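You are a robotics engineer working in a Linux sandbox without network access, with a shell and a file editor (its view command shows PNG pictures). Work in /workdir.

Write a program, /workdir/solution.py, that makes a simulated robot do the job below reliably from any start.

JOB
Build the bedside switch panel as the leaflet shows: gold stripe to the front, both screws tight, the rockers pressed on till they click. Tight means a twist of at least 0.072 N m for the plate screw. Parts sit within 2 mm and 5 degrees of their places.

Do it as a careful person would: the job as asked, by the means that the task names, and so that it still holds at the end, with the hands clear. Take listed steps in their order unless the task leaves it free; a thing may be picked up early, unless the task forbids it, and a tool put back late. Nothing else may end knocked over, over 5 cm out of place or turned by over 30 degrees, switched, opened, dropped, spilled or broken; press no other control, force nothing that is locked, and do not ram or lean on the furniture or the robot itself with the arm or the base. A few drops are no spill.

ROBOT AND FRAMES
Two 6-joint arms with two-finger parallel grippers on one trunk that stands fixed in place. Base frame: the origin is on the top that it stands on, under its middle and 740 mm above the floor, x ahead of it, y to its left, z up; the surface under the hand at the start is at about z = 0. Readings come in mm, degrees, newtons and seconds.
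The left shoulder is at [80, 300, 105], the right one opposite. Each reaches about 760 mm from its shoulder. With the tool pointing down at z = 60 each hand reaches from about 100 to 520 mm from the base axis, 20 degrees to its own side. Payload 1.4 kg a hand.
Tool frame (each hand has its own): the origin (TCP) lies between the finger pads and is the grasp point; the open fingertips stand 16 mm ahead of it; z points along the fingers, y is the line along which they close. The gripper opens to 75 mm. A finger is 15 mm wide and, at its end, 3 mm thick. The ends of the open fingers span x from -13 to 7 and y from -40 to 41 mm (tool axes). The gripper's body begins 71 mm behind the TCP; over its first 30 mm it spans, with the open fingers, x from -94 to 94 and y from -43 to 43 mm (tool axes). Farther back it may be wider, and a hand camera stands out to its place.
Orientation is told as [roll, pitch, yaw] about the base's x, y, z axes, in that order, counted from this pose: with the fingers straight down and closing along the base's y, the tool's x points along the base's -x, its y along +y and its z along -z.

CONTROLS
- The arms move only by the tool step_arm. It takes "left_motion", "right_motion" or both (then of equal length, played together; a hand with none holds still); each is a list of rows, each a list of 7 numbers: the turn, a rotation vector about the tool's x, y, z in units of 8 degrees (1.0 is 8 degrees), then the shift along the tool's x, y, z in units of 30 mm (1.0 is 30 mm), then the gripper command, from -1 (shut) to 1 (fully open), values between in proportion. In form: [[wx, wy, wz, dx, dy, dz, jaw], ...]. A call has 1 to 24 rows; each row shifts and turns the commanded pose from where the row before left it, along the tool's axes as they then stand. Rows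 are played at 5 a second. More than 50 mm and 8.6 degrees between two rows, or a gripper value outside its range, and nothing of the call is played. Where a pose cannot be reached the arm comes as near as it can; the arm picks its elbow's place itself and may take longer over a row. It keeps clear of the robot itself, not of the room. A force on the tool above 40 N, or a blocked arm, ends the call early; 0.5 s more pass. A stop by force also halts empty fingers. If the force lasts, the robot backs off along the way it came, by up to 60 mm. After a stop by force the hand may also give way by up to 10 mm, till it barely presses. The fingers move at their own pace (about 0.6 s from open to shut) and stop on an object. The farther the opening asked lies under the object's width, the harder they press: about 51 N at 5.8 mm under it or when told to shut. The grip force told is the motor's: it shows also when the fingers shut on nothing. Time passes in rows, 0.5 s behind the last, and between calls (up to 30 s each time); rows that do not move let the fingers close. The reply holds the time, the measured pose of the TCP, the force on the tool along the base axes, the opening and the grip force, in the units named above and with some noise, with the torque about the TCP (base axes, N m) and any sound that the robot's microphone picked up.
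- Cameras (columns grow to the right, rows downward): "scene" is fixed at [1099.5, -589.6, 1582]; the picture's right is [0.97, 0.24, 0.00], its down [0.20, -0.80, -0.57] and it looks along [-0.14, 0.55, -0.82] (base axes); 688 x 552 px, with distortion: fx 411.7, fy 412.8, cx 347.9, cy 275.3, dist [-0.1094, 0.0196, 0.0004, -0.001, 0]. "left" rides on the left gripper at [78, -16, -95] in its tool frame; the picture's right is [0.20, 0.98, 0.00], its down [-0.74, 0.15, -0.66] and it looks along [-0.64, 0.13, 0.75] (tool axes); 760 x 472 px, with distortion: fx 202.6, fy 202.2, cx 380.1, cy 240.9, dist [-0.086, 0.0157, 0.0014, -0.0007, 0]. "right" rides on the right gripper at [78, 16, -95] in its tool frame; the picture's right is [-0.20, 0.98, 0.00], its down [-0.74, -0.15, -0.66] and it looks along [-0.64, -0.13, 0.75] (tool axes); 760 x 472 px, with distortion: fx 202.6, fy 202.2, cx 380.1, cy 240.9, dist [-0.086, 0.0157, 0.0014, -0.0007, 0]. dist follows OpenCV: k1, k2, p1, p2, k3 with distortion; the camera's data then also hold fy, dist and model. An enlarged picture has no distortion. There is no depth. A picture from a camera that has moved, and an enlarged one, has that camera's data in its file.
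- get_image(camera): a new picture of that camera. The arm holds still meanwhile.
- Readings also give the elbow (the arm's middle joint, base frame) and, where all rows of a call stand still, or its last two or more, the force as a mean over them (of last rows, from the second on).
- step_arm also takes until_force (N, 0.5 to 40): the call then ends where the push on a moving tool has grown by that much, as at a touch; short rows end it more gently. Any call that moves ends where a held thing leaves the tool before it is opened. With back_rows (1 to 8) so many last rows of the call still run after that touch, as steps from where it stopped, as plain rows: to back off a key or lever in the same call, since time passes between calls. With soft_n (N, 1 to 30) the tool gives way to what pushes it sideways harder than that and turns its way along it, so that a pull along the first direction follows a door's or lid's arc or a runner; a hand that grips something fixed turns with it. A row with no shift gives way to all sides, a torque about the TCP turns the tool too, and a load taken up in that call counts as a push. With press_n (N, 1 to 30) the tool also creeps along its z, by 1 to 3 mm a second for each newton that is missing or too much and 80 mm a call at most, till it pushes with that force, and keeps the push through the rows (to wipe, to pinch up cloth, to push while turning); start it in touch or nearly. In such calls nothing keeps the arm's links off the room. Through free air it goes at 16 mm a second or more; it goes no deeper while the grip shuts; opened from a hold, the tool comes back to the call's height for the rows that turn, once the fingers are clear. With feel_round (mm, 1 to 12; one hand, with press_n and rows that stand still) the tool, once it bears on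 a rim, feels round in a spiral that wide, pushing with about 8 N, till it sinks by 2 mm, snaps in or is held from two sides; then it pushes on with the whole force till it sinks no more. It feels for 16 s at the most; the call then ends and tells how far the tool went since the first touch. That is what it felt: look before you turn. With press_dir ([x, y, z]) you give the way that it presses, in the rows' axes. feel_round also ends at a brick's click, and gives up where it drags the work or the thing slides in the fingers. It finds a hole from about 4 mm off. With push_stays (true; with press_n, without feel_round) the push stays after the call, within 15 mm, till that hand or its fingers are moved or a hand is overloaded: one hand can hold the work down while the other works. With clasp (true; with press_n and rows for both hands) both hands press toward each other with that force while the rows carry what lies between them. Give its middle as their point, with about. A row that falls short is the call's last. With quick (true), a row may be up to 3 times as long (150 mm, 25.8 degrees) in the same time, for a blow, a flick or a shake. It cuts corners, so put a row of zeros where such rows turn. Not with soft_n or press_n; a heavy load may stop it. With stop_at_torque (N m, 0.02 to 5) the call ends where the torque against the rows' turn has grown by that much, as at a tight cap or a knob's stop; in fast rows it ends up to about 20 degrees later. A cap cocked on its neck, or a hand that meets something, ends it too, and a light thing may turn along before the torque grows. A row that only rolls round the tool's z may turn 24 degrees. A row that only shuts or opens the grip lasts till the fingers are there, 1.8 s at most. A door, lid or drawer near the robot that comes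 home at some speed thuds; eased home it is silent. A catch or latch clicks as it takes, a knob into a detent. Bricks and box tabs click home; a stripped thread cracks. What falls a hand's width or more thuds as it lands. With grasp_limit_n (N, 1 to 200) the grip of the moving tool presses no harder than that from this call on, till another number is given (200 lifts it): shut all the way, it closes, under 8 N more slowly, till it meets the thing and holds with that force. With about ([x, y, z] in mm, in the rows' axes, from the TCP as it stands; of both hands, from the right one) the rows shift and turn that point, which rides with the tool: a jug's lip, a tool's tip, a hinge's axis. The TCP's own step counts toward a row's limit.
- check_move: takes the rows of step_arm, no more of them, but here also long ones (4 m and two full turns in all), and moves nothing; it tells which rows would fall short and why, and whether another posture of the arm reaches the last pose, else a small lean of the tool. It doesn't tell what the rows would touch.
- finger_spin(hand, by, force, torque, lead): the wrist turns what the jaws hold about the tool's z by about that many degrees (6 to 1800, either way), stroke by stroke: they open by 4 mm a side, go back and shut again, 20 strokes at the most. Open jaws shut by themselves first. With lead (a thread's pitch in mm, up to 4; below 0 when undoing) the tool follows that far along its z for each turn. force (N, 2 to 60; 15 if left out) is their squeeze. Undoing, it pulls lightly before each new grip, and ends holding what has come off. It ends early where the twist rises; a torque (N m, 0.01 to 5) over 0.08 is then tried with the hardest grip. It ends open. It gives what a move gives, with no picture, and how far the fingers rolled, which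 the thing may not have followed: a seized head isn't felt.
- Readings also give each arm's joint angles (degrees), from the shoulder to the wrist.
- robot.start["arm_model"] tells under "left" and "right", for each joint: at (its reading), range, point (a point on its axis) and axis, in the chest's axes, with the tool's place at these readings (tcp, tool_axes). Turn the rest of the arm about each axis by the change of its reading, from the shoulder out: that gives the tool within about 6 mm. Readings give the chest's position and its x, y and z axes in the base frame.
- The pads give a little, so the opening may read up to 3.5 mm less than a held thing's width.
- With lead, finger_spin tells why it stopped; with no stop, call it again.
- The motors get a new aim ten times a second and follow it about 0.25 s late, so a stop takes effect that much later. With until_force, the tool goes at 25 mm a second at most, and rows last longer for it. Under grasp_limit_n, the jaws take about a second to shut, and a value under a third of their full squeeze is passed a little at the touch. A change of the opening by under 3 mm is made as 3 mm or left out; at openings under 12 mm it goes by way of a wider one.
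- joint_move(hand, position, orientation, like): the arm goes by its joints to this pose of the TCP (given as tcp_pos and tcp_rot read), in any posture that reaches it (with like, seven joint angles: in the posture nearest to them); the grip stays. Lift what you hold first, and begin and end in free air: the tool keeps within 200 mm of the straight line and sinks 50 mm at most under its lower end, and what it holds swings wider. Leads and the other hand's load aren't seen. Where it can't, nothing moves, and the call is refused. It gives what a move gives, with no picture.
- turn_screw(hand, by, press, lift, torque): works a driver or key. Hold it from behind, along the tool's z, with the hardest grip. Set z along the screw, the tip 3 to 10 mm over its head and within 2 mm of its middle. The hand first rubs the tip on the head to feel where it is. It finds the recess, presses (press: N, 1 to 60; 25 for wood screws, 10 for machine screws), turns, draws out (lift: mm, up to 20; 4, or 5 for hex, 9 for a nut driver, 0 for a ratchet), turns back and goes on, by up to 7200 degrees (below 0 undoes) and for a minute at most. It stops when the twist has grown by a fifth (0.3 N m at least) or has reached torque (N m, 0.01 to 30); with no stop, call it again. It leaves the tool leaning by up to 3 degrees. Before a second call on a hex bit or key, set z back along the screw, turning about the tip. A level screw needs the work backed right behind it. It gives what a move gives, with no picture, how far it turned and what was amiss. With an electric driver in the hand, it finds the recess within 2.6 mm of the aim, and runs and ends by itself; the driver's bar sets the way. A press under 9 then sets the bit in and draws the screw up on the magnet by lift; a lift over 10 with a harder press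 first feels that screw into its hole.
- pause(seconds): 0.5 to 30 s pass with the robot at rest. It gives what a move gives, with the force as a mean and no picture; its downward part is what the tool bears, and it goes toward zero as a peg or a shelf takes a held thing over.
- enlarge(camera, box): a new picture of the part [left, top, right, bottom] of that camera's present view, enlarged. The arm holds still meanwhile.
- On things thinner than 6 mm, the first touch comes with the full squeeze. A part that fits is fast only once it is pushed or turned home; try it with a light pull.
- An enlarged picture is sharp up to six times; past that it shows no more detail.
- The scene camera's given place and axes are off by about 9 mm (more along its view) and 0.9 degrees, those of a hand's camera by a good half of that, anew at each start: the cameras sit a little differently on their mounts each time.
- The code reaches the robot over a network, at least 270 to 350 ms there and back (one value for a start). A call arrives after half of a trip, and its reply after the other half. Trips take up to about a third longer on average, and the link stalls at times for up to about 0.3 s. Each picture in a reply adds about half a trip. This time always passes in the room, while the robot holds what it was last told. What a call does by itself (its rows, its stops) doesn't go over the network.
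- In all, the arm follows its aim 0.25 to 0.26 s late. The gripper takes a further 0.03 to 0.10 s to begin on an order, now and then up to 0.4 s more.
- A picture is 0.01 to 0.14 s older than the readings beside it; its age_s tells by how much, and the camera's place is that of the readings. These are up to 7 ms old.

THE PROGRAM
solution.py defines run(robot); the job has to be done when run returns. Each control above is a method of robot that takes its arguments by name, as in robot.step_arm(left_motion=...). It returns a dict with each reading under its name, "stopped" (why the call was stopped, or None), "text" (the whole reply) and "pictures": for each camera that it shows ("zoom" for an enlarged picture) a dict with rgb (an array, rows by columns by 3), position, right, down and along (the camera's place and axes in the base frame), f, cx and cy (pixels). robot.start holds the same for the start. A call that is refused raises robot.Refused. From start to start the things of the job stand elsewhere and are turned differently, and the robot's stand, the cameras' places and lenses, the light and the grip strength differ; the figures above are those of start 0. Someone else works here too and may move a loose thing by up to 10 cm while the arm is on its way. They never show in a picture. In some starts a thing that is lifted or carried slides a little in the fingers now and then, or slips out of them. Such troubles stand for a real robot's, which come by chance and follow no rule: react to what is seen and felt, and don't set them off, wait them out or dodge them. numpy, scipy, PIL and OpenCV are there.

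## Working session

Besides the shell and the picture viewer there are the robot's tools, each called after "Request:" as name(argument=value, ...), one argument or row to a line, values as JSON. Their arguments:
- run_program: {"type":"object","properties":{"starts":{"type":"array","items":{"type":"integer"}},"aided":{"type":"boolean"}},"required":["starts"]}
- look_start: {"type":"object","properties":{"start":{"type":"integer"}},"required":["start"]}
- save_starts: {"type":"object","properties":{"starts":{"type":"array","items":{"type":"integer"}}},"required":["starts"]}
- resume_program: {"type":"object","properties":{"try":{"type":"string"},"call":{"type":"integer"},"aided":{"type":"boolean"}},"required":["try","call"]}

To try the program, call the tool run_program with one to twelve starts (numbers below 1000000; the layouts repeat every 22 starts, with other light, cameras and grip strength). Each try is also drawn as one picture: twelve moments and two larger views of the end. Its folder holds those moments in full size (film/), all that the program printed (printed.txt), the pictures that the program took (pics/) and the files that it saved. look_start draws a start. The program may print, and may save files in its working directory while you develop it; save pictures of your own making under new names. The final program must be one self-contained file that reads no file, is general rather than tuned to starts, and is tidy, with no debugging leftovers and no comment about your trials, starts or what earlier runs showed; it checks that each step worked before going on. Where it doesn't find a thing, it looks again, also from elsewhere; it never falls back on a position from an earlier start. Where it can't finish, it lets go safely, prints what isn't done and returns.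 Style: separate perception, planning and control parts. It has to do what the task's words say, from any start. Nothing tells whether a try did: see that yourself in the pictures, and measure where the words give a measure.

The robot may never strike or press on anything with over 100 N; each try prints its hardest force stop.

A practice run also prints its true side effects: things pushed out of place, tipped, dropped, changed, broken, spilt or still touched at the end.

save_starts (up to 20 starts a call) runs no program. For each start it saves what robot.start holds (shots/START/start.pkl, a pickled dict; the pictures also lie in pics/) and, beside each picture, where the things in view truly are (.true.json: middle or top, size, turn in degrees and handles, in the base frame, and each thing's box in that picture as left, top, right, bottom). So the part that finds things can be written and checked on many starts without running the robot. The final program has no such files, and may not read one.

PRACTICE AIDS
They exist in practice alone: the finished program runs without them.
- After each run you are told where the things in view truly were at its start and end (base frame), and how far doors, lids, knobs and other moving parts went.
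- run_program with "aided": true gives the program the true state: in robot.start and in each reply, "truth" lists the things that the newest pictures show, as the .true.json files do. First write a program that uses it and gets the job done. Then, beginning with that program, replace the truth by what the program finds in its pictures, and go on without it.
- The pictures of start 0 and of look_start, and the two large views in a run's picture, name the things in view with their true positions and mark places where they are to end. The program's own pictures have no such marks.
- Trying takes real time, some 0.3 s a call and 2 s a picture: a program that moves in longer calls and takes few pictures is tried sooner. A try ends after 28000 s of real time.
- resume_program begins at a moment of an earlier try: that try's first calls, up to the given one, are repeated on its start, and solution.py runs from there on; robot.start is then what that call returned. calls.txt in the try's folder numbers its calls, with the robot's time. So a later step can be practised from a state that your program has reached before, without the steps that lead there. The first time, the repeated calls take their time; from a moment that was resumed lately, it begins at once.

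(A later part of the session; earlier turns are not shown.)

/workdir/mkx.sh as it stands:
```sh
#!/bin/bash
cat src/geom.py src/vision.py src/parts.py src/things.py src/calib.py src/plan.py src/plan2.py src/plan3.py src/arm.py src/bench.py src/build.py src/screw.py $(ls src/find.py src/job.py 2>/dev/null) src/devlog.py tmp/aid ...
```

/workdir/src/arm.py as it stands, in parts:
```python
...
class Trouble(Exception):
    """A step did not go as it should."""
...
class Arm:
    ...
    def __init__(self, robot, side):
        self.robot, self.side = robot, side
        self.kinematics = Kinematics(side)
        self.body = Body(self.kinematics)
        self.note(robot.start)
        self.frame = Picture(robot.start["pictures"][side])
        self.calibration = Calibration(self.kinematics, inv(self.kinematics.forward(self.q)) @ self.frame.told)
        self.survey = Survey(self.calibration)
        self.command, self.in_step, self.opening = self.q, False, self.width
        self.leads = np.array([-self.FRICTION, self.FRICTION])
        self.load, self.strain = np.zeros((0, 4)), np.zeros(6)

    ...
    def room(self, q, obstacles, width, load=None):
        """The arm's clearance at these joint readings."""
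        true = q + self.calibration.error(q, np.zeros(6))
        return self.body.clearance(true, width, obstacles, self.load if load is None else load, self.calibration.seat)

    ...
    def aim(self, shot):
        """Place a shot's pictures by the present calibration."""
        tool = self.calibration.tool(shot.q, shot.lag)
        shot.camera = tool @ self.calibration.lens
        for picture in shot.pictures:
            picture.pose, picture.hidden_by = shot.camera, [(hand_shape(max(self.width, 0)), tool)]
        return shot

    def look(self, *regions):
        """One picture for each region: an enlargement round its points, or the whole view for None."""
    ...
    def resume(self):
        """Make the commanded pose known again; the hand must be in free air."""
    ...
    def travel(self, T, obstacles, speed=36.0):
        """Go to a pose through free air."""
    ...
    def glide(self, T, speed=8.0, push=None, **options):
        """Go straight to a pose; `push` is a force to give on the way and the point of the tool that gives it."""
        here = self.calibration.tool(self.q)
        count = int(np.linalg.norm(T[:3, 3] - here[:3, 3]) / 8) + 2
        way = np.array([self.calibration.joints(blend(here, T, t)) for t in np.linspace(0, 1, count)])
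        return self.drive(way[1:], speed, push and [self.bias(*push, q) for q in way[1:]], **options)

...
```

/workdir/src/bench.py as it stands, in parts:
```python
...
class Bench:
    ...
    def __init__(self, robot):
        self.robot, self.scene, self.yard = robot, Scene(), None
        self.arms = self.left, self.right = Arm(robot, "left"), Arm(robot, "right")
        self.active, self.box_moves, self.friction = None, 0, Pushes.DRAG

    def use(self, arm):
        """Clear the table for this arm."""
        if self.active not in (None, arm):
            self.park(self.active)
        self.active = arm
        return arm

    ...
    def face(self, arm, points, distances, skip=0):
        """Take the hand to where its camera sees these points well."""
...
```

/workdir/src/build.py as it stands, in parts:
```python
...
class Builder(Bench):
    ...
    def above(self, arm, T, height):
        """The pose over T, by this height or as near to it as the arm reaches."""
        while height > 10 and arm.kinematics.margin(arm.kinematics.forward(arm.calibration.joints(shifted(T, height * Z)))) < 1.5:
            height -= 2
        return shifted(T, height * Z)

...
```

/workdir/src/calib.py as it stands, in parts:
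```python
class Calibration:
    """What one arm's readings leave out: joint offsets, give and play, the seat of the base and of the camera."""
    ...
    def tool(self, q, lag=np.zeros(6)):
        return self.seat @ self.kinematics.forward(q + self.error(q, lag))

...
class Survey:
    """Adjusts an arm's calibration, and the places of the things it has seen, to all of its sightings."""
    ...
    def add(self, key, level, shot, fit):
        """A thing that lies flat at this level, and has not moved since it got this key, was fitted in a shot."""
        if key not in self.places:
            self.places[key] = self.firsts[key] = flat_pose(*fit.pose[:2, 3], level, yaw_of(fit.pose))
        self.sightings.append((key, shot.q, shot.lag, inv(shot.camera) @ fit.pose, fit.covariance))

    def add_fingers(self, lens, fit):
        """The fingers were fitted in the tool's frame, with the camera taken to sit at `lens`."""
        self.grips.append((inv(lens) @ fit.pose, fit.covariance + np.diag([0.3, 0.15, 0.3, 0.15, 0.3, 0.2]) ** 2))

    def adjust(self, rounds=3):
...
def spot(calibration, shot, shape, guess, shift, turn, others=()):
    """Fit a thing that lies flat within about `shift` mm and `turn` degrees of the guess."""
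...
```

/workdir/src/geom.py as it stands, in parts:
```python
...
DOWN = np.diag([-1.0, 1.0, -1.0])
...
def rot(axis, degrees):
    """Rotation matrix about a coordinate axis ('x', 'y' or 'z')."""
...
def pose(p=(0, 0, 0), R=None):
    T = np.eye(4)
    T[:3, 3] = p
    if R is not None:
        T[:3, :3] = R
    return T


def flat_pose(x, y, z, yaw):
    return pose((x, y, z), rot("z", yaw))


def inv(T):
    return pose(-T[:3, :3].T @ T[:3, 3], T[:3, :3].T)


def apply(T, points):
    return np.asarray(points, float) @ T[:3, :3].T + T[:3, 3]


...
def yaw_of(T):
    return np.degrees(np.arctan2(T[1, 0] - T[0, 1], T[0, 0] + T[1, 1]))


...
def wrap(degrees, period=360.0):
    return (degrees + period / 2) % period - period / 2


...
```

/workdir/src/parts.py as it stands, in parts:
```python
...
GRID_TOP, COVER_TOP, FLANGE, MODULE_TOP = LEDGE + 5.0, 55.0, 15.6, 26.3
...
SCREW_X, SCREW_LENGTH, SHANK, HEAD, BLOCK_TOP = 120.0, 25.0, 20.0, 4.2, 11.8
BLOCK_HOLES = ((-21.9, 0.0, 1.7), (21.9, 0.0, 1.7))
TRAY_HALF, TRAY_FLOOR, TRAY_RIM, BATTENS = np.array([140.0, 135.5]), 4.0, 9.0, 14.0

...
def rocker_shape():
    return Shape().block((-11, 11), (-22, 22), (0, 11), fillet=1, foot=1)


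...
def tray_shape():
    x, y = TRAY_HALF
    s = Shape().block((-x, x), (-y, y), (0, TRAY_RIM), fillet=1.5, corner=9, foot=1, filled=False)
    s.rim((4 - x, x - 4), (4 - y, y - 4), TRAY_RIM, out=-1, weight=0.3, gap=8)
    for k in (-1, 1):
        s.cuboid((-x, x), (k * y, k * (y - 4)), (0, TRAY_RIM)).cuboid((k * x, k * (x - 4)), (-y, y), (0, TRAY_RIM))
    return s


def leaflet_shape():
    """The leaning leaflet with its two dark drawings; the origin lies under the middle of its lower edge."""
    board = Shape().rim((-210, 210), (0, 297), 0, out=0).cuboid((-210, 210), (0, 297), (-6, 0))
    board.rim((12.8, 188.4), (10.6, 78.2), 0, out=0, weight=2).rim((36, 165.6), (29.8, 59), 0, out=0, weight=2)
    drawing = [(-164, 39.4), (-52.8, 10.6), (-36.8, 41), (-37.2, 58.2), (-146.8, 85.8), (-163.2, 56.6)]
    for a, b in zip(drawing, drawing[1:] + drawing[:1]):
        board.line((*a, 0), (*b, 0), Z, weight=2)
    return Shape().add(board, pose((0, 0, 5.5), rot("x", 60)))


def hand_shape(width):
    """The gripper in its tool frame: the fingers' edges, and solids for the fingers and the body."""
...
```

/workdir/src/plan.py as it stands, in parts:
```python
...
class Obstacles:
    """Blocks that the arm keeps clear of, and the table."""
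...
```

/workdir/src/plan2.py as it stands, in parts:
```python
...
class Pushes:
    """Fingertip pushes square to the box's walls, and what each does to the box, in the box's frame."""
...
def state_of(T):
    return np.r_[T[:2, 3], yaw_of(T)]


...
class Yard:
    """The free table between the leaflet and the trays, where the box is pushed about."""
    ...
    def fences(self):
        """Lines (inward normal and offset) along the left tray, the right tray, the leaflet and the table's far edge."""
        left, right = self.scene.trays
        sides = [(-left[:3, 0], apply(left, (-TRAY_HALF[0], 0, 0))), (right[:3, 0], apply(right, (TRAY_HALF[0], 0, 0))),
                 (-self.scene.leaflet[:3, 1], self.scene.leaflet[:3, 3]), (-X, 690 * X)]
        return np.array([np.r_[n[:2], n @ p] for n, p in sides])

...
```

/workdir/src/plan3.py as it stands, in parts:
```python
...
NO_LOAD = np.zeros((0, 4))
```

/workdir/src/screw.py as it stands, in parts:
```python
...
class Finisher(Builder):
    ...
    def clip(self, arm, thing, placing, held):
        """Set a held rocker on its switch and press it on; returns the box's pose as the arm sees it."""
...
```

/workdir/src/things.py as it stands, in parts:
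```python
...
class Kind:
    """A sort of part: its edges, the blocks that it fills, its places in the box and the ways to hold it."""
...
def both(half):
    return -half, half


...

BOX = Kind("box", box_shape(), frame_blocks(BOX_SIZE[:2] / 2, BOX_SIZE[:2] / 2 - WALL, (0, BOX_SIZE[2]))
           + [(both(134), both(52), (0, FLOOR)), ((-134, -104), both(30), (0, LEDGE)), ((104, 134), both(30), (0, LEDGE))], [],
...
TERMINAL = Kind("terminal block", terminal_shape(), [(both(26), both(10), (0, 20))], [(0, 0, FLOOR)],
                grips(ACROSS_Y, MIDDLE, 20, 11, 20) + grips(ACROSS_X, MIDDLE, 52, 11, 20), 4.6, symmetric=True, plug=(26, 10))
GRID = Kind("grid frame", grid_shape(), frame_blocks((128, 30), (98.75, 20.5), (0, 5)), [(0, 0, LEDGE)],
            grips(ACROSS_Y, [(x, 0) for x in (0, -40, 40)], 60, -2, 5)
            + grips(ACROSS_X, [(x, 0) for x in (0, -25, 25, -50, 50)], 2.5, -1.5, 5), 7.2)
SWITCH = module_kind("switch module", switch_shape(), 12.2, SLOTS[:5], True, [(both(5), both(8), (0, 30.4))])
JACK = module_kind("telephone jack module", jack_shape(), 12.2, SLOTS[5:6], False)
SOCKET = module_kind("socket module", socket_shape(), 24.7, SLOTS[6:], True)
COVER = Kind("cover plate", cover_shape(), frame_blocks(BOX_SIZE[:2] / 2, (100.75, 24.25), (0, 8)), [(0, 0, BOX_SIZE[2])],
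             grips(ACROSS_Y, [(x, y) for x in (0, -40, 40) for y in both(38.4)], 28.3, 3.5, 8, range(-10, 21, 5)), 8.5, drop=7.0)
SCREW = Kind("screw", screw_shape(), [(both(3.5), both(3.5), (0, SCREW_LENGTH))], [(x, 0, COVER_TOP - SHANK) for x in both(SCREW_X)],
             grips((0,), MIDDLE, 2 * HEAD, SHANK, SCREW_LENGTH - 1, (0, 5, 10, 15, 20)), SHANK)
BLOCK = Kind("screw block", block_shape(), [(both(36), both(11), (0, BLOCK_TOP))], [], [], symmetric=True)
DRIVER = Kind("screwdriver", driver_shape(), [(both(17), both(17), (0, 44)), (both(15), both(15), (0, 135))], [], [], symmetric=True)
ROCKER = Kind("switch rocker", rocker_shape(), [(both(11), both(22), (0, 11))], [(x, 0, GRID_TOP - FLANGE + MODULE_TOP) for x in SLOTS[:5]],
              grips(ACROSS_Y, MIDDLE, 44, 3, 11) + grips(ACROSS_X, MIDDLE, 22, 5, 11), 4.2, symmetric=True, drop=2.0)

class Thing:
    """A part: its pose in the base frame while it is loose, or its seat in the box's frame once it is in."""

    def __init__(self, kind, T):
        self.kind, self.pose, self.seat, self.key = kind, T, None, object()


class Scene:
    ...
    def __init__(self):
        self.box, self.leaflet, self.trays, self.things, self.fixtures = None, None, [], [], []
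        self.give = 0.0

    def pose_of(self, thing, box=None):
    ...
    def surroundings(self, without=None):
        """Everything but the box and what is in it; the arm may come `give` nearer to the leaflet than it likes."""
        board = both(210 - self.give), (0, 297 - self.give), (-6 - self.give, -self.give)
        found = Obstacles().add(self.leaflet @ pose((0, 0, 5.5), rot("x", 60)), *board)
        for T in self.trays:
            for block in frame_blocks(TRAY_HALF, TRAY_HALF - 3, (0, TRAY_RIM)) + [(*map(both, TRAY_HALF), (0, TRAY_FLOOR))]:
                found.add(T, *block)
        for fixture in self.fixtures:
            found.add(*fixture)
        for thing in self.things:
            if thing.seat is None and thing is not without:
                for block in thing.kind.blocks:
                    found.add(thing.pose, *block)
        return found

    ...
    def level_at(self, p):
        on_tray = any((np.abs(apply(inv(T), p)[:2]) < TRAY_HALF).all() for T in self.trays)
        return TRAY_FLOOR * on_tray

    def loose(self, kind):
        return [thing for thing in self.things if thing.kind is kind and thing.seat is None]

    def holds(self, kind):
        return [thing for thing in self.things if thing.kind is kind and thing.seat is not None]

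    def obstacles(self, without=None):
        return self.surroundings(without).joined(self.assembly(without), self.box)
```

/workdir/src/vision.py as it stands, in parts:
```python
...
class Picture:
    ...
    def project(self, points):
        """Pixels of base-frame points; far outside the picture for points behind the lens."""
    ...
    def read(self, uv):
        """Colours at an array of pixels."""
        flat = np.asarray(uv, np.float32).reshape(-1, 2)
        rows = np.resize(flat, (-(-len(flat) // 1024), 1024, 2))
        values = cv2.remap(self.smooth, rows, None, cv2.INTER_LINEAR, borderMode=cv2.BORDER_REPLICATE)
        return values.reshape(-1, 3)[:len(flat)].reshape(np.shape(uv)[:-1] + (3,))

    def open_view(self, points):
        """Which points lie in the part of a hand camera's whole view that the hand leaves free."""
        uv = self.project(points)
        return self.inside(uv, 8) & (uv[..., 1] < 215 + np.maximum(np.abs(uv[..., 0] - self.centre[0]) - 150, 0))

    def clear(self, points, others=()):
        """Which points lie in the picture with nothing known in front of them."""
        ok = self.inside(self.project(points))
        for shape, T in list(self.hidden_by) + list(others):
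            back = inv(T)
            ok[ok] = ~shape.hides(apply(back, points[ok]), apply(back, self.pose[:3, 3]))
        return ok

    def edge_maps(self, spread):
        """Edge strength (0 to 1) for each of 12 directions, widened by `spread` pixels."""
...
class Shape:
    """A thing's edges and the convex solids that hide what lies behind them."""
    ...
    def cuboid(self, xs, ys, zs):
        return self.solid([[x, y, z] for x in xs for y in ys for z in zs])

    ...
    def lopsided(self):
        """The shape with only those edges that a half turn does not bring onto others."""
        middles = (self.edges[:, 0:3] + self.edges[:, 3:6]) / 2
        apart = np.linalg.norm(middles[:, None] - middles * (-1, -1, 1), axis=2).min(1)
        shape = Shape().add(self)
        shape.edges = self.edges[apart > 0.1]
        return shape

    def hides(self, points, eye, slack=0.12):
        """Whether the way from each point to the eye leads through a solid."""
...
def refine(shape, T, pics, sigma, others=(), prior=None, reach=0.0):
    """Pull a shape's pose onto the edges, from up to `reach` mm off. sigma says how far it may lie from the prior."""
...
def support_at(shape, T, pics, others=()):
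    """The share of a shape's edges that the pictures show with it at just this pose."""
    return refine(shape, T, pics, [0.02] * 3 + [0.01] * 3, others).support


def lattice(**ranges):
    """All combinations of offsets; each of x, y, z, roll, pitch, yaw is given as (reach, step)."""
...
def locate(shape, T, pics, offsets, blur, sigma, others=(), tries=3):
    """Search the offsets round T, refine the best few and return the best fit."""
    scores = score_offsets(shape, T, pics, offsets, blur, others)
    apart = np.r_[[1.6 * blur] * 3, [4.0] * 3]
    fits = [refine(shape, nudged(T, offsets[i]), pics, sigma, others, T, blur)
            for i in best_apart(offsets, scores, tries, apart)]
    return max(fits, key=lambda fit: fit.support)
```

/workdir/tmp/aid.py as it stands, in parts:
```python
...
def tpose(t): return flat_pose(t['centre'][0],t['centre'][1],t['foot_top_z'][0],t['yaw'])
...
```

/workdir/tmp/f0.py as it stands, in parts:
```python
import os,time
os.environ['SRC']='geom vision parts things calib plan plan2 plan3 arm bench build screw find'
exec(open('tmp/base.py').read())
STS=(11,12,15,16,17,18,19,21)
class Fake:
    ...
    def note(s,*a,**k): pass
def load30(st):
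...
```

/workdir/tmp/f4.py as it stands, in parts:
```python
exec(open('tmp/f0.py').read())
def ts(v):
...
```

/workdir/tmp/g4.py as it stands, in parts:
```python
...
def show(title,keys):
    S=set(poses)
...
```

```bash
cd /workdir; cat > src/find.py <<'E'


# ======================================================================================
# Perception: finding the things on the table
# ======================================================================================

# For each kind: a hue (red and blue against green, as logarithms) and the x's, y's and z at which it shows.
RED, BLUE, WHITE, ORANGE, GREEN, WOOD = (0.55, -0.17), (-0.28, 0.3), (0.02, -0.09), (0.46, -0.52), (-0.28, -0.38), (0.3, -0.42)
PAINT = {SWITCH: (RED, (0,), (-3, 0, 3), 30.5), JACK: (BLUE, both(5), both(15), MODULE_TOP),
         SOCKET: (WHITE, both(5), both(12), MODULE_TOP), ROCKER: (WHITE, both(4), (-12, 0, 12), 11),
         TERMINAL: (ORANGE, (-15, -5, 5, 15), both(5), 20), GRID: (GREEN, (-110, -50, 50, 110), both(25), 5),
         COVER: (WHITE, (-110, -50, 50, 110), both(31), 8), BLOCK: (WOOD, (-8, 0, 8), both(4), BLOCK_TOP),
         DRIVER: (RED, (-8, 0, 8), (-8, 0, 8), 100)}


def off_hue(colours, hue):
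    colours = colours + 4
    return np.linalg.norm(np.clip(np.log(colours[..., ::2] / colours[..., 1:2]), -0.55, 0.55) - hue, axis=-1)


def off_colour(kind, T, pics):
    """How far the hue of a thing at T lies from that of its kind."""
    hue, xs, ys, z = PAINT[kind]
    points = apply(T, [(x, y, z) for x in xs for y in ys])
    colours = [pic.read(pic.project(points)) for pic in pics if pic.clear(points).all()]
    return off_hue(np.median(np.vstack(colours), 0), hue) if colours else 1.0


def upper_edges(shape, spacing):
    """Points, directions (radians) and weights along the level edges of a shape that show from above."""
    e = shape.edges[(shape.edges[:, 8] > 0.9) & (shape.edges[:, 2] == shape.edges[:, 5])]
    way = e[:, 3:6] - e[:, 0:3]
    length = np.linalg.norm(way, axis=1)
    count = np.ceil(length / spacing).astype(int)
    index = np.repeat(np.arange(len(e)), count)
    fraction = np.concatenate([(np.arange(n) + 0.5) / n for n in count])
    points = e[index, 0:3] + fraction[:, None] * way[index]
    shown = ~shape.hides(points + 0.3 * Z, 1e4 * Z)
    weights = (e[:, 13] * length / count)[index][shown]
    return points[shown], np.arctan2(way[:, 1], way[:, 0])[index][shown], weights / weights.sum()


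def evidence(pics, points, blur, hue):
    """At an array of points, as a mean over the pictures: edge strength along 12 level directions, then a hue's presence."""
    total, amount = np.full((13, *points.shape[:2]), 0.005), 0.05
    for pic in pics:
        uv = pic.project(points)
        dx, dy = pic.project(points + X) - uv, pic.project(points + Y) - uv
        weight = pic.open_view(points) * np.minimum(np.abs(dx[..., 0] * dy[..., 1] - dx[..., 1] * dy[..., 0]), 1)
        shrink, maps = pic.edge_maps(max(2, round(0.75 * blur)))
        u, v = (np.clip((uv[..., i] + 0.5) / shrink + 1, 0, maps.shape[2 - i] - 1).astype(int) for i in (0, 1))
        for k, a in enumerate(np.arange(12) * np.pi / 12):
            along = np.cos(a) * dx + np.sin(a) * dy
            total[k] += weight * maps[np.round(np.arctan2(along[..., 0], -along[..., 1]) * 12 / np.pi).astype(int) % 12, v, u]
        total[12] += weight * np.exp(-(off_hue(pic.read(uv), hue) / 0.3) ** 2)
        amount = amount + weight
    return (total / amount).astype(np.float32)


def scan(shape, pics, area, level, blur, count, paint=(WHITE, (), (), 0)):
    """The flat poses within an area (x and y ranges) at which a shape's upper edges and paint best meet the pictures."""
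    points, directions, weights = upper_edges(shape, 3 * blur)
    painted = np.array([(x, y, paint[3]) for x in paint[1] for y in paint[2]]).reshape(-1, 3)
    points, weights = np.vstack([points, painted]), np.r_[weights, np.full(len(painted), 0.3) / max(len(painted), 1)]
    radius = np.linalg.norm(points[:, :2], axis=1).max()
    rim = int(radius / blur) + 2
    xs, ys = (np.arange(min(span) - rim * blur, max(span) + rim * blur, blur) for span in area)
    cells = np.stack(np.meshgrid(xs, ys, 0.0, indexing="ij"), -1)[:, :, 0]
    heights = np.round(points[:, 2] / blur) * blur
    plans = {h: evidence(pics, cells + (level + h) * Z, blur, paint[0]) for h in set(heights)}
    size, yaws = np.array(cells.shape[:2]) - 2 * rim, np.arange(-90, 90, np.degrees(1.1 * blur / radius))
    scores = np.zeros((len(yaws), *size), np.float32)
    for score, yaw in zip(scores, yaws):
        places = np.round((points @ rot("z", yaw).T)[:, :2] / blur).astype(int) + rim
        layers = np.r_[np.round((directions + np.radians(yaw)) * 12 / np.pi) % 12, [12] * len(painted)].astype(int)
        for (i, j), layer, h, weight in zip(places, layers, heights, weights):
            score += weight * plans[h][layer, i:i + size[0], j:j + size[1]]
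    best = scores.max(0)
    peaks = np.argwhere(best == ndimage.maximum_filter(best, 5))
    peaks = peaks[np.argsort(-best[tuple(peaks.T)])[:count]]
    return [flat_pose(xs[i + rim], ys[j + rim], level, yaws[scores[:, i, j].argmax()]) for i, j in peaks]


def overlap(a, b):
    """Whether two things stand in one another's place."""
    return any((np.abs(apply(inv(one.pose), other.pose[:3, 3])[:2]) < one.kind.high[:2] + other.kind.high[:2].min() - 4).all()
               for one, other in ((a, b), (b, a)))


def search(kind, count, pics, area, scene, known):
    """Up to `count` loose things of a kind in an area, clear of the known ones; their front may be either side."""
    rise, blur = (BATTENS / TRAY_FLOOR, 4) if kind in (GRID, COVER) else (1, 2)
    offsets, fits = lattice(x=(blur + 1, 1.5), y=(blur + 1, 1.5), yaw=(12 / blur, 6 / blur)), []
    for T in scan(kind.shape, pics, area, rise * TRAY_FLOOR, blur, 3 * count + 3, PAINT[kind]):
        T[2, 3] = rise * scene.level_at(T[:3, 3])
        if off_colour(kind, T, pics) < 0.35 and not any(overlap(Thing(kind, T), other) for other in known):
            fit = locate(kind.shape, T, pics, offsets, 1.5, [4, 4, 1, 0.2, 0.2, 6], tries=1)
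            merit = fit.support - 1.5 * max(off_colour(kind, fit.pose, pics) - 0.15, 0)
            MERITS.append((kind, merit, fit, off_colour(kind, fit.pose, pics))) #dev
            if merit > 0.36 and fit.amount > 10:
                fits.append((merit, Thing(kind, flat_pose(*fit.pose[:2, 3], T[2, 3], yaw_of(fit.pose)))))
    found = []
    for _, thing in sorted(fits, key=lambda item: -item[0]):
        if len(found) < count and not any(overlap(thing, other) for other in found):
            found.append(thing)
    return found


def facing(shape, T, pics):
    """Above 0 if the pictures show a lopsided shape turned as at T, below 0 if they show it turned half round."""
    marks, doubt = shape.lopsided(), [1, 1, 1, 0.2, 0.2, 0.5]
    one, other = (support_at(marks, refine(shape, T @ pose(R=rot("z", turn)), pics, doubt).pose, pics) for turn in (0, 180))
    return one - other
MERITS = [] #dev
E
cat > src/survey.py <<'E'


# ======================================================================================
# Control: getting to know the arms and the table
# ======================================================================================


class Surveyor(Bench):
    """Calibrates each arm on what it sees, and keeps the list of the things that lie about."""

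    POSTURES = np.array([(40, 13, 91, 66, 120, -108), (-5, 18, 70, 78, 79, -14), (-4, 26, 68, 58, 60, 106), (-30, 17, 81, 76, 71, 97)], float)
    STOCK = {"left": {SWITCH: 5, JACK: 1, SOCKET: 1, DRIVER: 1, BLOCK: 1, ROCKER: 5}, "right": {GRID: 1, COVER: 1, TERMINAL: 1}}
    YARD = ((340, 640), (-200, 200))

    def __init__(self, robot):
        super().__init__(robot)
        self.dice = np.random.default_rng(0)
        self.unknown = Obstacles().add(np.eye(4), (330, 700), both(600), (0, 140))
        self.unknown.add(flat_pose(318, 0, 0, 90) @ LEANING, both(245), (0, 305), (-25, 0))

    def tour(self, arm, obstacles, elsewhere):
        """Wide pictures of the arm's half of the table, from the usual postures or from others near them."""
        shots = []
        for q in self.POSTURES:
            others = (q + self.dice.uniform(-1, 1, 6) * (6, 4, 4, 4, 9, 6) for _ in range(50 * elsewhere))
            arm.travel(arm.calibration.tool(next((u for u in others if arm.room(u, obstacles, 75) > 8), q)), obstacles)
            shots.append(arm.look(None))
        return shots

    def get_bearings(self):
        """Calibrate both arms and find everything."""
        for arm in self.arms:
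            arm.resume()
            arm.glide(pose(np.r_[arm.tool[:2, 3] + (20, 0), 190], rot("y", -15) @ DOWN), 30)
            for attempt in range(4):
                shots = self.tour(arm, self.unknown, attempt > 0)
                if self.calibrate(arm, shots):
                    break
            else:
                raise Trouble(f"the {arm.side} camera does not show the box, its tray and the leaflet")
            arm.travel(arm.calibration.tool(self.REST - (0, 5, 0, 0, 0, 0)), self.unknown)
        self.yard = Yard(self.scene, self.arms)

    def calibrate(self, arm, shots):
        """Start an arm's calibration afresh from its fingers, the box and the things on its tray; False if one is not seen."""
        arm.calibration = calibration = Calibration(arm.kinematics, arm.calibration.mount)
        arm.survey = survey = Survey(calibration)
        pics = [shot.pictures[0] for shot in shots]
        for pic in pics:
            pic.pose, pic.hidden_by = calibration.lens, []
        fit = locate(hand_shape(arm.width), np.eye(4), pics, lattice(x=(9, 3), y=(9, 1.5), z=(9, 3)), 1.5, [5, 5, 5, 0.7, 0.7, 0.7])
        survey.add_fingers(calibration.lens, fit)
        survey.adjust()
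        over_yard = arm.aim(shots[2])
        offsets = lattice(x=(9, 3), y=(9, 3), z=(16, 4), roll=(3, 3), pitch=(3, 3), yaw=(3, 1.5))
        fit = max((locate(BOX.shape, T, over_yard.pictures, offsets, 2.5, [20] * 3 + [5] * 3)
                   for T in scan(BOX.shape, over_yard.pictures, self.YARD, 0, 5, 3)), key=lambda fit: fit.support)
        self.robot.note('find', what='box', fit=fit.pose, support=fit.support) #dev
        if fit.support < 0.5:
            return False
        survey.add(("box", self.box_moves), 0.0, over_yard, fit)
        survey.adjust()
        tray = scan(TRAY, self.aimed(arm, shots), ((400, 560), arm.kinematics.sign * np.array([200, 440])), 0, 5, 1)[0]
        tray = flat_pose(*tray[:3, 3], 90 + wrap(yaw_of(tray), 90))
        if self.learn(arm, shots[::-1], "tray", TRAY, tray, 6) < 2:
            return False
        self.scene.trays[arm.side] = survey.places["tray"]
        for thing in self.stock(arm, shots):
            if thing.kind is not DRIVER:
                self.learn(arm, shots, object(), thing.kind.shape, thing.pose, 3)
        survey.forget("tray")
        survey.adjust()
        self.scene.box = level_pose(survey.places["box", self.box_moves], 0)
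        self.take_in(arm, shots)
        return self.find_leaflet(arm, shots, flat_pose(305, 0, 0, 90))

    @staticmethod
    def aimed(arm, shots):
        return [arm.aim(shot).pictures[0] for shot in shots]

    def learn(self, arm, shots, key, shape, T, shift):
        """Adjust the calibration to a thing near T in each shot that shows it well; returns how many did."""
        count = 0
        for shot in shots:
            if arm.aim(shot).pictures[0].open_view(apply(T, shape.corners)).mean() > 0.6:
                fit = spot(arm.calibration, shot, shape, arm.survey.places.get(key, T), shift, 2)
                if fit.support > 0.5:
                    arm.survey.add(key, T[2, 3], shot, fit)
                    arm.survey.adjust(1)
                    count += 1
        return count

    def find_leaflet(self, arm, shots, guess):
        offsets = lattice(x=(24, 4), y=(60, 4), yaw=(6, 1.5))
        fit = locate(LEAFLET, guess, self.aimed(arm, shots), offsets, 3, [50, 50, 0.3, 0.1, 0.1, 5])
        self.robot.note('find', what='leaflet', fit=fit.pose, support=fit.support) #dev
        if fit.support > 0.45:
            self.scene.leaflet = self.leaflets[arm.side] = level_pose(fit.pose, 0)
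        return fit.support > 0.45

    def wanted(self, arm):
        """How many things of each kind should lie loose on the arm's side."""
        return {kind: count - len(self.scene.holds(kind)) - (arm.held is not None and arm.held.kind is kind)
                for kind, count in self.STOCK[arm.side].items()}

    def stock(self, arm, shots):
        """The loose things on the arm's side that these shots show."""
        pics, found = self.aimed(arm, shots), []
        known = [] if self.scene.box is None else [Thing(BOX, self.scene.box)]
        for kind, count in self.wanted(arm).items():
            if count:
                found += search(kind, count, pics, ((210, 665), arm.kinematics.sign * np.array([40, 570])), self.scene, known + found)
        return found

    def take_in(self, arm, shots):
        """Note where the arm's tray and the loose things on its side now are."""
        scene, found = self.scene, self.stock(arm, shots)
        fit = locate(TRAY, scene.trays[arm.side], self.aimed(arm, shots), lattice(x=(16, 2), y=(16, 2), yaw=(6, 1)), 2,
                     [15, 15, 0.3, 0.1, 0.1, 5], [(thing.kind.shape, thing.pose) for thing in found])
        self.robot.note('find', what='tray', fit=fit.pose, support=fit.support) #dev
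        if fit.support > 0.4:
            scene.trays[arm.side] = level_pose(fit.pose, 0)
        scene.renew(self.STOCK[arm.side], found, arm.held)
        self.robot.note('stock', side=arm.side, things=[(t.kind.name, t.pose) for t in found]) #dev

    def complete(self, arm):
        return all(len([t for t in self.scene.loose(kind) if t is not arm.held]) >= count for kind, count in self.wanted(arm).items())

    def look_round(self, arm):
        """Find the things on the arm's side anew, from more places while one is missing."""
        shots = []
        for attempt in range(3):
            shots += self.tour(self.use(arm), self.scene.obstacles(), attempt > 0)
            self.take_in(arm, shots)
            if self.complete(arm):
                break
        self.find_leaflet(arm, shots, self.leaflets[arm.side])

    def turned_right(self, arm, shape, T, region):
        """T, or T turned half round, as close pictures of a region of the shape show it to be."""
        lead = 0.0
        for attempt in range(4):
            self.face(arm, apply(T, region), (170, 220, 280), skip=10 * attempt)
            shot = arm.look(apply(T, region * (1.2, 1.2, 1)))
            lead += facing(shape, spot(arm.calibration, shot, shape, T, 4, 3).pose, shot.pictures)
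            self.robot.note('facing', lead=lead) #dev
            if abs(lead) > 0.2:
                return T @ pose(R=rot("z", 0 if lead > 0 else 180))
        raise Trouble("the front of a part can't be told from its back")
E
python3 - <<'E'
import re
def sub(p,a,b,n=1):
    s=open(p).read();assert a in s,(p,a);open(p,'w').write(s.replace(a,b) if n==0 else s.replace(a,b,n))
sub('src/geom.py','def inv(T):','''def level_pose(T, z):
    """T laid flat at this height."""
    return flat_pose(*T[:2, 3], z, yaw_of(T))


def inv(T):''')
sub('src/parts.py','''    x, y = TRAY_HALF
    s = Shape().block((-x, x), (-y, y), (0, TRAY_RIM), fillet=1.5, corner=9, foot=1, filled=False)
    s.rim((4 - x, x - 4), (4 - y, y - 4), TRAY_RIM, out=-1, weight=0.3, gap=8)
    for k in (-1, 1):
        s.cuboid((-x, x), (k * y, k * (y - 4)), (0, TRAY_RIM)).cuboid((k * x, k * (x - 4)), (-y, y), (0, TRAY_RIM))
''','''    x, y = TRAY_HALF
    s = Shape().block((-x, x), (-y, y), (0, TRAY_RIM - 1), fillet=0.5, corner=9, foot=1, filled=False)
    s.rim((5 - x, x - 5), (5 - y, y - 5), TRAY_RIM - 1, out=-1, weight=0.3, gap=8)
    for k in (-1, 1):
        s.cuboid((-x, x), (k * y, k * (y - 5)), (0, TRAY_RIM - 1)).cuboid((k * x, k * (x - 5)), (-y, y), (0, TRAY_RIM - 1))
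''')
sub('src/parts.py','np.array([140.0, 135.5]), 4.0, 9.0, 14.0','np.array([140.0, 135.0]), 4.0, 9.0, 14.0\nLEANING = pose((0, 0, 5.5), rot("x", 60))')
sub('src/parts.py','add(board, pose((0, 0, 5.5), rot("x", 60)))','add(board, LEANING)')
sub('src/parts.py','return Shape().block((-11, 11), (-22, 22), (0, 11), fillet=1, foot=1)','return Shape().block((-11, 11), (-22, 22), (0, 11), fillet=1, foot=1)')
sub('src/things.py','''BOX = Kind(''','''TRAY, LEAFLET = tray_shape(), leaflet_shape()
BOX = Kind(''')
sub('src/things.py','''        self.kind, self.pose, self.seat, self.key = kind, T, None, object()
''','''        self.kind, self.pose, self.seat, self.key = kind, T, None, object()
        self.front_known = len(kind.turns) > 1
''')
sub('src/things.py','''        self.box, self.leaflet, self.trays, self.things, self.fixtures = None, None, [], [], []
        self.give = 0.0
''','''        self.box, self.leaflet, self.trays, self.things = None, None, {}, []
        self.racked, self.give = list(BLOCK_HOLES), 0.0

    def renew(self, kinds, found, held):
        """Replace the loose things of these kinds by those just found; a block keeps its ends apart."""
        for old, new in itertools.product(self.loose(BLOCK), found):
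            if new.kind is BLOCK:
                new.pose = flat_pose(*new.pose[:3, 3], yaw_of(old.pose) + wrap(yaw_of(new.pose) - yaw_of(old.pose), 180))
        missing = {BLOCK, DRIVER} - {thing.kind for thing in found}
        self.things = [t for t in self.things if t.seat is not None or t is held or t.kind not in kinds or t.kind in missing] + found
''')
sub('src/things.py','''self.leaflet @ pose((0, 0, 5.5), rot("x", 60)), *board)
        for T in self.trays:
''','''self.leaflet @ LEANING, *board)
        for T in self.trays.values():
''')
sub('src/things.py','''        for fixture in self.fixtures:
            found.add(*fixture)
''','''        if "left" in self.trays:
            found.add(self.trays["left"], *BIN)
        for block, hole in itertools.product(self.loose(BLOCK), self.racked):
            if hole is not without:
                found.add(block.pose @ pose(hole), *SCREW.blocks[0])
''')
sub('src/things.py','for T in self.trays)','for T in self.trays.values())')
sub('src/things.py','''class Thing:''','''BIN = (150, 340), (75, 375), (0, 80)  # the corner beside the left tray, in that tray's frame


class Thing:''')
sub('src/plan2.py','left, right = self.scene.trays','left, right = self.scene.trays["left"], self.scene.trays["right"]')
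sub('src/calib.py','''    def add_fingers(''','''    def forget(self, key):
        self.sightings = [sighting for sighting in self.sightings if sighting[0] != key]
        del self.places[key]

    def add_fingers(''')
sub('src/arm.py','self.load, self.strain = np.zeros((0, 4)), np.zeros(6)','self.held, self.load, self.strain = None, NO_LOAD, np.zeros(6)')
sub('src/bench.py','self.active, self.box_moves, self.friction = None, 0, Pushes.DRAG','self.active, self.box_moves, self.friction, self.leaflets = None, 0, Pushes.DRAG, {}')
sub('src/bench.py','''        self.active = arm
''','''        self.active, self.scene.leaflet = arm, self.leaflets[arm.side]
''')
sub('tmp/f0.py',"screw find'","screw find survey'")
E
cat > tmp/f5.py <<'E'
exec(open('tmp/f0.py').read())
import collections
M=collections.defaultdict(lambda:([],[]));ER=collections.defaultdict(list)
for st in STS:
    R,S,T=load30(st);N=[];R.note=lambda w,**k:N.append(k) if w=='find' else 0
    b=Surveyor(R);t0=time.time();line='';MERITS.clear()
    ok=[b.calibrate(a,S[a.side]) for a in b.arms]
    for kind in PAINT:
        F=b.scene.loose(kind)
        TT=[tpose(t) for t in T if t['name']==kind.name] or [flat_pose(375,(350 if kind is BLOCK else 421)-50*(st==17),4,90)]
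        for k,m,f,oc in MERITS:
            d=min(np.linalg.norm(f.pose[:2,3]-t[:2,3]) for t in TT)
            if k is kind and (d<7 or d>22): M[kind.name][int(d>22)].append(round(m,2))
        for t in TT:
            d=[np.r_[state_of(f.pose)[:2]-t[:2,3],wrap(yaw_of(f.pose)-yaw_of(t),90 if kind is DRIVER else 180)] for f in F];e=min(d,key=lambda e:np.hypot(*e[:2])) if d else np.full(3,99.)
            ER[kind.name].append(e)
            if np.abs(e).max()>6: line+=f' {kind.name}{state_of(t).round()}{e.round()}'
    print(st,ok,round(time.time()-t0),line,*[f"{k['what'][:4]}{state_of(k['fit']).round()}{k['support']:.2f}" for k in N if k['what']!='box'])
for k in M: print(k[:12],'true',sorted(M[k][0])[:3],'false',sorted(M[k][1])[-3:],'err',np.median(ER[k],0).round(1),np.abs(ER[k]).max(0).round(1))
E
./py tmp/f5.py 2>&1 | sed 's/np.float64//g; s/np.True_/T/g' | tail -20
```

```text
11 [False, False] 2  switch module[563. 211.  90.][99. 99. 99.] switch module[563. 263.  90.][99. 99. 99.] switch module[563. 315.  90.][99. 99. 99.] switch module[469. 483. -20.][99. 99. 99.] switch module[591. 482. 110.][99. 99. 99.] telephone jack module[400. 207.  90.][99. 99. 99.] socket module[400. 270.  90.][99. 99. 99.] switch rocker[487. 211.  90.][99. 99. 99.] switch rocker[487. 419.  90.][99. 99. 99.] switch rocker[487. 263.  90.][99. 99. 99.] switch rocker[487. 315.  90.][99. 99. 99.] switch rocker[487. 367.  90.][99. 99. 99.] terminal block[ 578. -301.   87.][99. 99. 99.] grid frame[ 513. -298.   87.][99. 99. 99.] cover plate[ 401. -292.   87.][99. 99. 99.] screw block[375. 350.  90.][99. 99. 99.] screwdriver[375. 421.  90.][99. 99. 99.]
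12 [False, False] 2  switch module[563. 211.  90.][99. 99. 99.] switch module[563. 263.  90.][99. 99. 99.] switch module[508. 477.  51.][99. 99. 99.] switch module[563. 367.  90.][99. 99. 99.] switch module[604. 488. -14.][99. 99. 99.] telephone jack module[400. 207.  90.][99. 99. 99.] socket module[400. 270.  90.][99. 99. 99.] switch rocker[487. 211.  90.][99. 99. 99.] switch rocker[487. 419.  90.][99. 99. 99.] switch rocker[487. 263.  90.][99. 99. 99.] switch rocker[487. 315.  90.][99. 99. 99.] switch rocker[498. 363. 114.][99. 99. 99.] terminal block[ 583. -313.   81.][99. 99. 99.] grid frame[ 519. -303.   81.][99. 99. 99.] cover plate[ 408. -286.   81.][99. 99. 99.] screw block[375. 350.  90.][99. 99. 99.] screwdriver[375. 421.  90.][99. 99. 99.]
15 [False, False] 2  switch module[563. 211.  90.][99. 99. 99.] switch module[563. 263.  90.][99. 99. 99.] switch module[ 583.  343. -115.][99. 99. 99.] switch module[ 543.  484. -176.][99. 99. 99.] switch module[609. 483.  63.][99. 99. 99.] telephone jack module[400. 207.  90.][99. 99. 99.] socket module[400. 270.  90.][99. 99. 99.] switch rocker[487. 211.  90.][99. 99. 99.] switch rocker[487. 419.  90.][99. 99. 99.] switch rocker[487. 263.  90.][99. 99. 99.] switch rocker[487. 315.  90.][99. 99. 99.] switch rocker[487. 367.  90.][99. 99. 99.] terminal block[ 580. -314.   83.][99. 99. 99.] grid frame[ 515. -306.   83.][99. 99. 99.] cover plate[ 404. -292.   83.][99. 99. 99.] screw block[375. 350.  90.][99. 99. 99.] screwdriver[375. 421.  90.][99. 99. 99.]
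16 [False, False] 2  switch module[563. 211.  90.][99. 99. 99.] switch module[563. 263.  90.][99. 99. 99.] switch module[563. 315.  90.][99. 99. 99.] switch module[584. 409. 169.][99. 99. 99.] switch module[462. 487.  71.][99. 99. 99.] telephone jack module[400. 207.  90.][99. 99. 99.] socket module[400. 270.  90.][99. 99. 99.] switch rocker[487. 211.  90.][99. 99. 99.] switch rocker[494. 433. -92.][99. 99. 99.] switch rocker[487. 263.  90.][99. 99. 99.] switch rocker[487. 315.  90.][99. 99. 99.] switch rocker[487. 367.  90.][99. 99. 99.] terminal block[ 577. -321.   96.][99. 99. 99.] grid frame[ 512. -328.   96.][99. 99. 99.] cover plate[ 401. -340.   96.][99. 99. 99.] screw block[375. 350.  90.][99. 99. 99.] screwdriver[375. 421.  90.][99. 99. 99.]
17 [False, False] 2  switch module[563. 161.  90.][99. 99. 99.] switch module[563. 213.  90.][99. 99. 99.] switch module[563. 265.  90.][99. 99. 99.] switch module[563. 317.  90.][99. 99. 99.] switch module[523. 435.  93.][99. 99. 99.] telephone jack module[400. 157.  90.][99. 99. 99.] socket module[400. 220.  90.][99. 99. 99.] switch rocker[487. 161.  90.][99. 99. 99.] switch rocker[487. 369.  90.][99. 99. 99.] switch rocker[487. 213.  90.][99. 99. 99.] switch rocker[487. 265.  90.][99. 99. 99.] switch rocker[487. 317.  90.][99. 99. 99.] terminal block[ 586. -342.   87.][99. 99. 99.] grid frame[ 521. -339.   87.][99. 99. 99.] cover plate[ 409. -333.   87.][99. 99. 99.] screw block[375. 300.  90.][99. 99. 99.] screwdriver[375. 371.  90.][99. 99. 99.]
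18 [False, False] 2  switch module[608. 485. -72.][99. 99. 99.] switch module[552. 213.  -5.][99. 99. 99.] switch module[555. 282. -71.][99. 99. 99.] switch module[563. 367.  90.][99. 99. 99.] switch module[509. 489. -74.][99. 99. 99.] telephone jack module[400. 207.  90.][99. 99. 99.] socket module[400. 270.  90.][99. 99. 99.] switch rocker[487. 211.  90.][99. 99. 99.] switch rocker[487. 419.  90.][99. 99. 99.] switch rocker[487. 263.  90.][99. 99. 99.] switch rocker[477. 313.  73.][99. 99. 99.] switch rocker[487. 367.  90.][99. 99. 99.] terminal block[ 576. -323.   84.][99. 99. 99.] grid frame[ 511. -316.   84.][99. 99. 99.] cover plate[ 399. -306.   84.][99. 99. 99.] screw block[375. 350.  90.][99. 99. 99.] screwdriver[375. 421.  90.][99. 99. 99.]
19 [False, False] 2  switch module[563. 211.  90.][99. 99. 99.] switch module[ 554.  415. -104.][99. 99. 99.] switch module[563. 315.  90.][99. 99. 99.] switch module[563. 367.  90.][99. 99. 99.] switch module[ 556.  490. -128.][99. 99. 99.] telephone jack module[400. 207.  90.][99. 99. 99.] socket module[400. 270.  90.][99. 99. 99.] switch rocker[487. 211.  90.][99. 99. 99.] switch rocker[487. 419.  90.][99. 99. 99.] switch rocker[474. 262.  35.][99. 99. 99.] switch rocker[487. 315.  90.][99. 99. 99.] switch rocker[487. 367.  90.][99. 99. 99.] terminal block[ 574. -299.   92.][99. 99. 99.] grid frame[ 509. -301.   92.][99. 99. 99.] cover plate[ 397. -305.   92.][99. 99. 99.] screw block[375. 350.  90.][99. 99. 99.] screwdriver[375. 421.  90.][99. 99. 99.]
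21 [False, False] 2  switch module[573. 218.  85.][99. 99. 99.] switch module[563. 263.  90.][99. 99. 99.] switch module[563. 315.  90.][99. 99. 99.] switch module[ 570.  487. -142.][99. 99. 99.] switch module[ 553.  412. -113.][99. 99. 99.] telephone jack module[400. 207.  90.][99. 99. 99.] socket module[400. 270.  90.][99. 99. 99.] switch rocker[487. 211.  90.][99. 99. 99.] switch rocker[487. 419.  90.][99. 99. 99.] switch rocker[487. 263.  90.][99. 99. 99.] switch rocker[487. 315.  90.][99. 99. 99.] switch rocker[487. 367.  90.][99. 99. 99.] terminal block[ 572. -337.   94.][99. 99. 99.] grid frame[ 507. -342.   94.][99. 99. 99.] cover plate[ 396. -350.   94.][99. 99. 99.] screw block[375. 350.  90.][99. 99. 99.] screwdriver[375. 421.  90.][99. 99. 99.]
```

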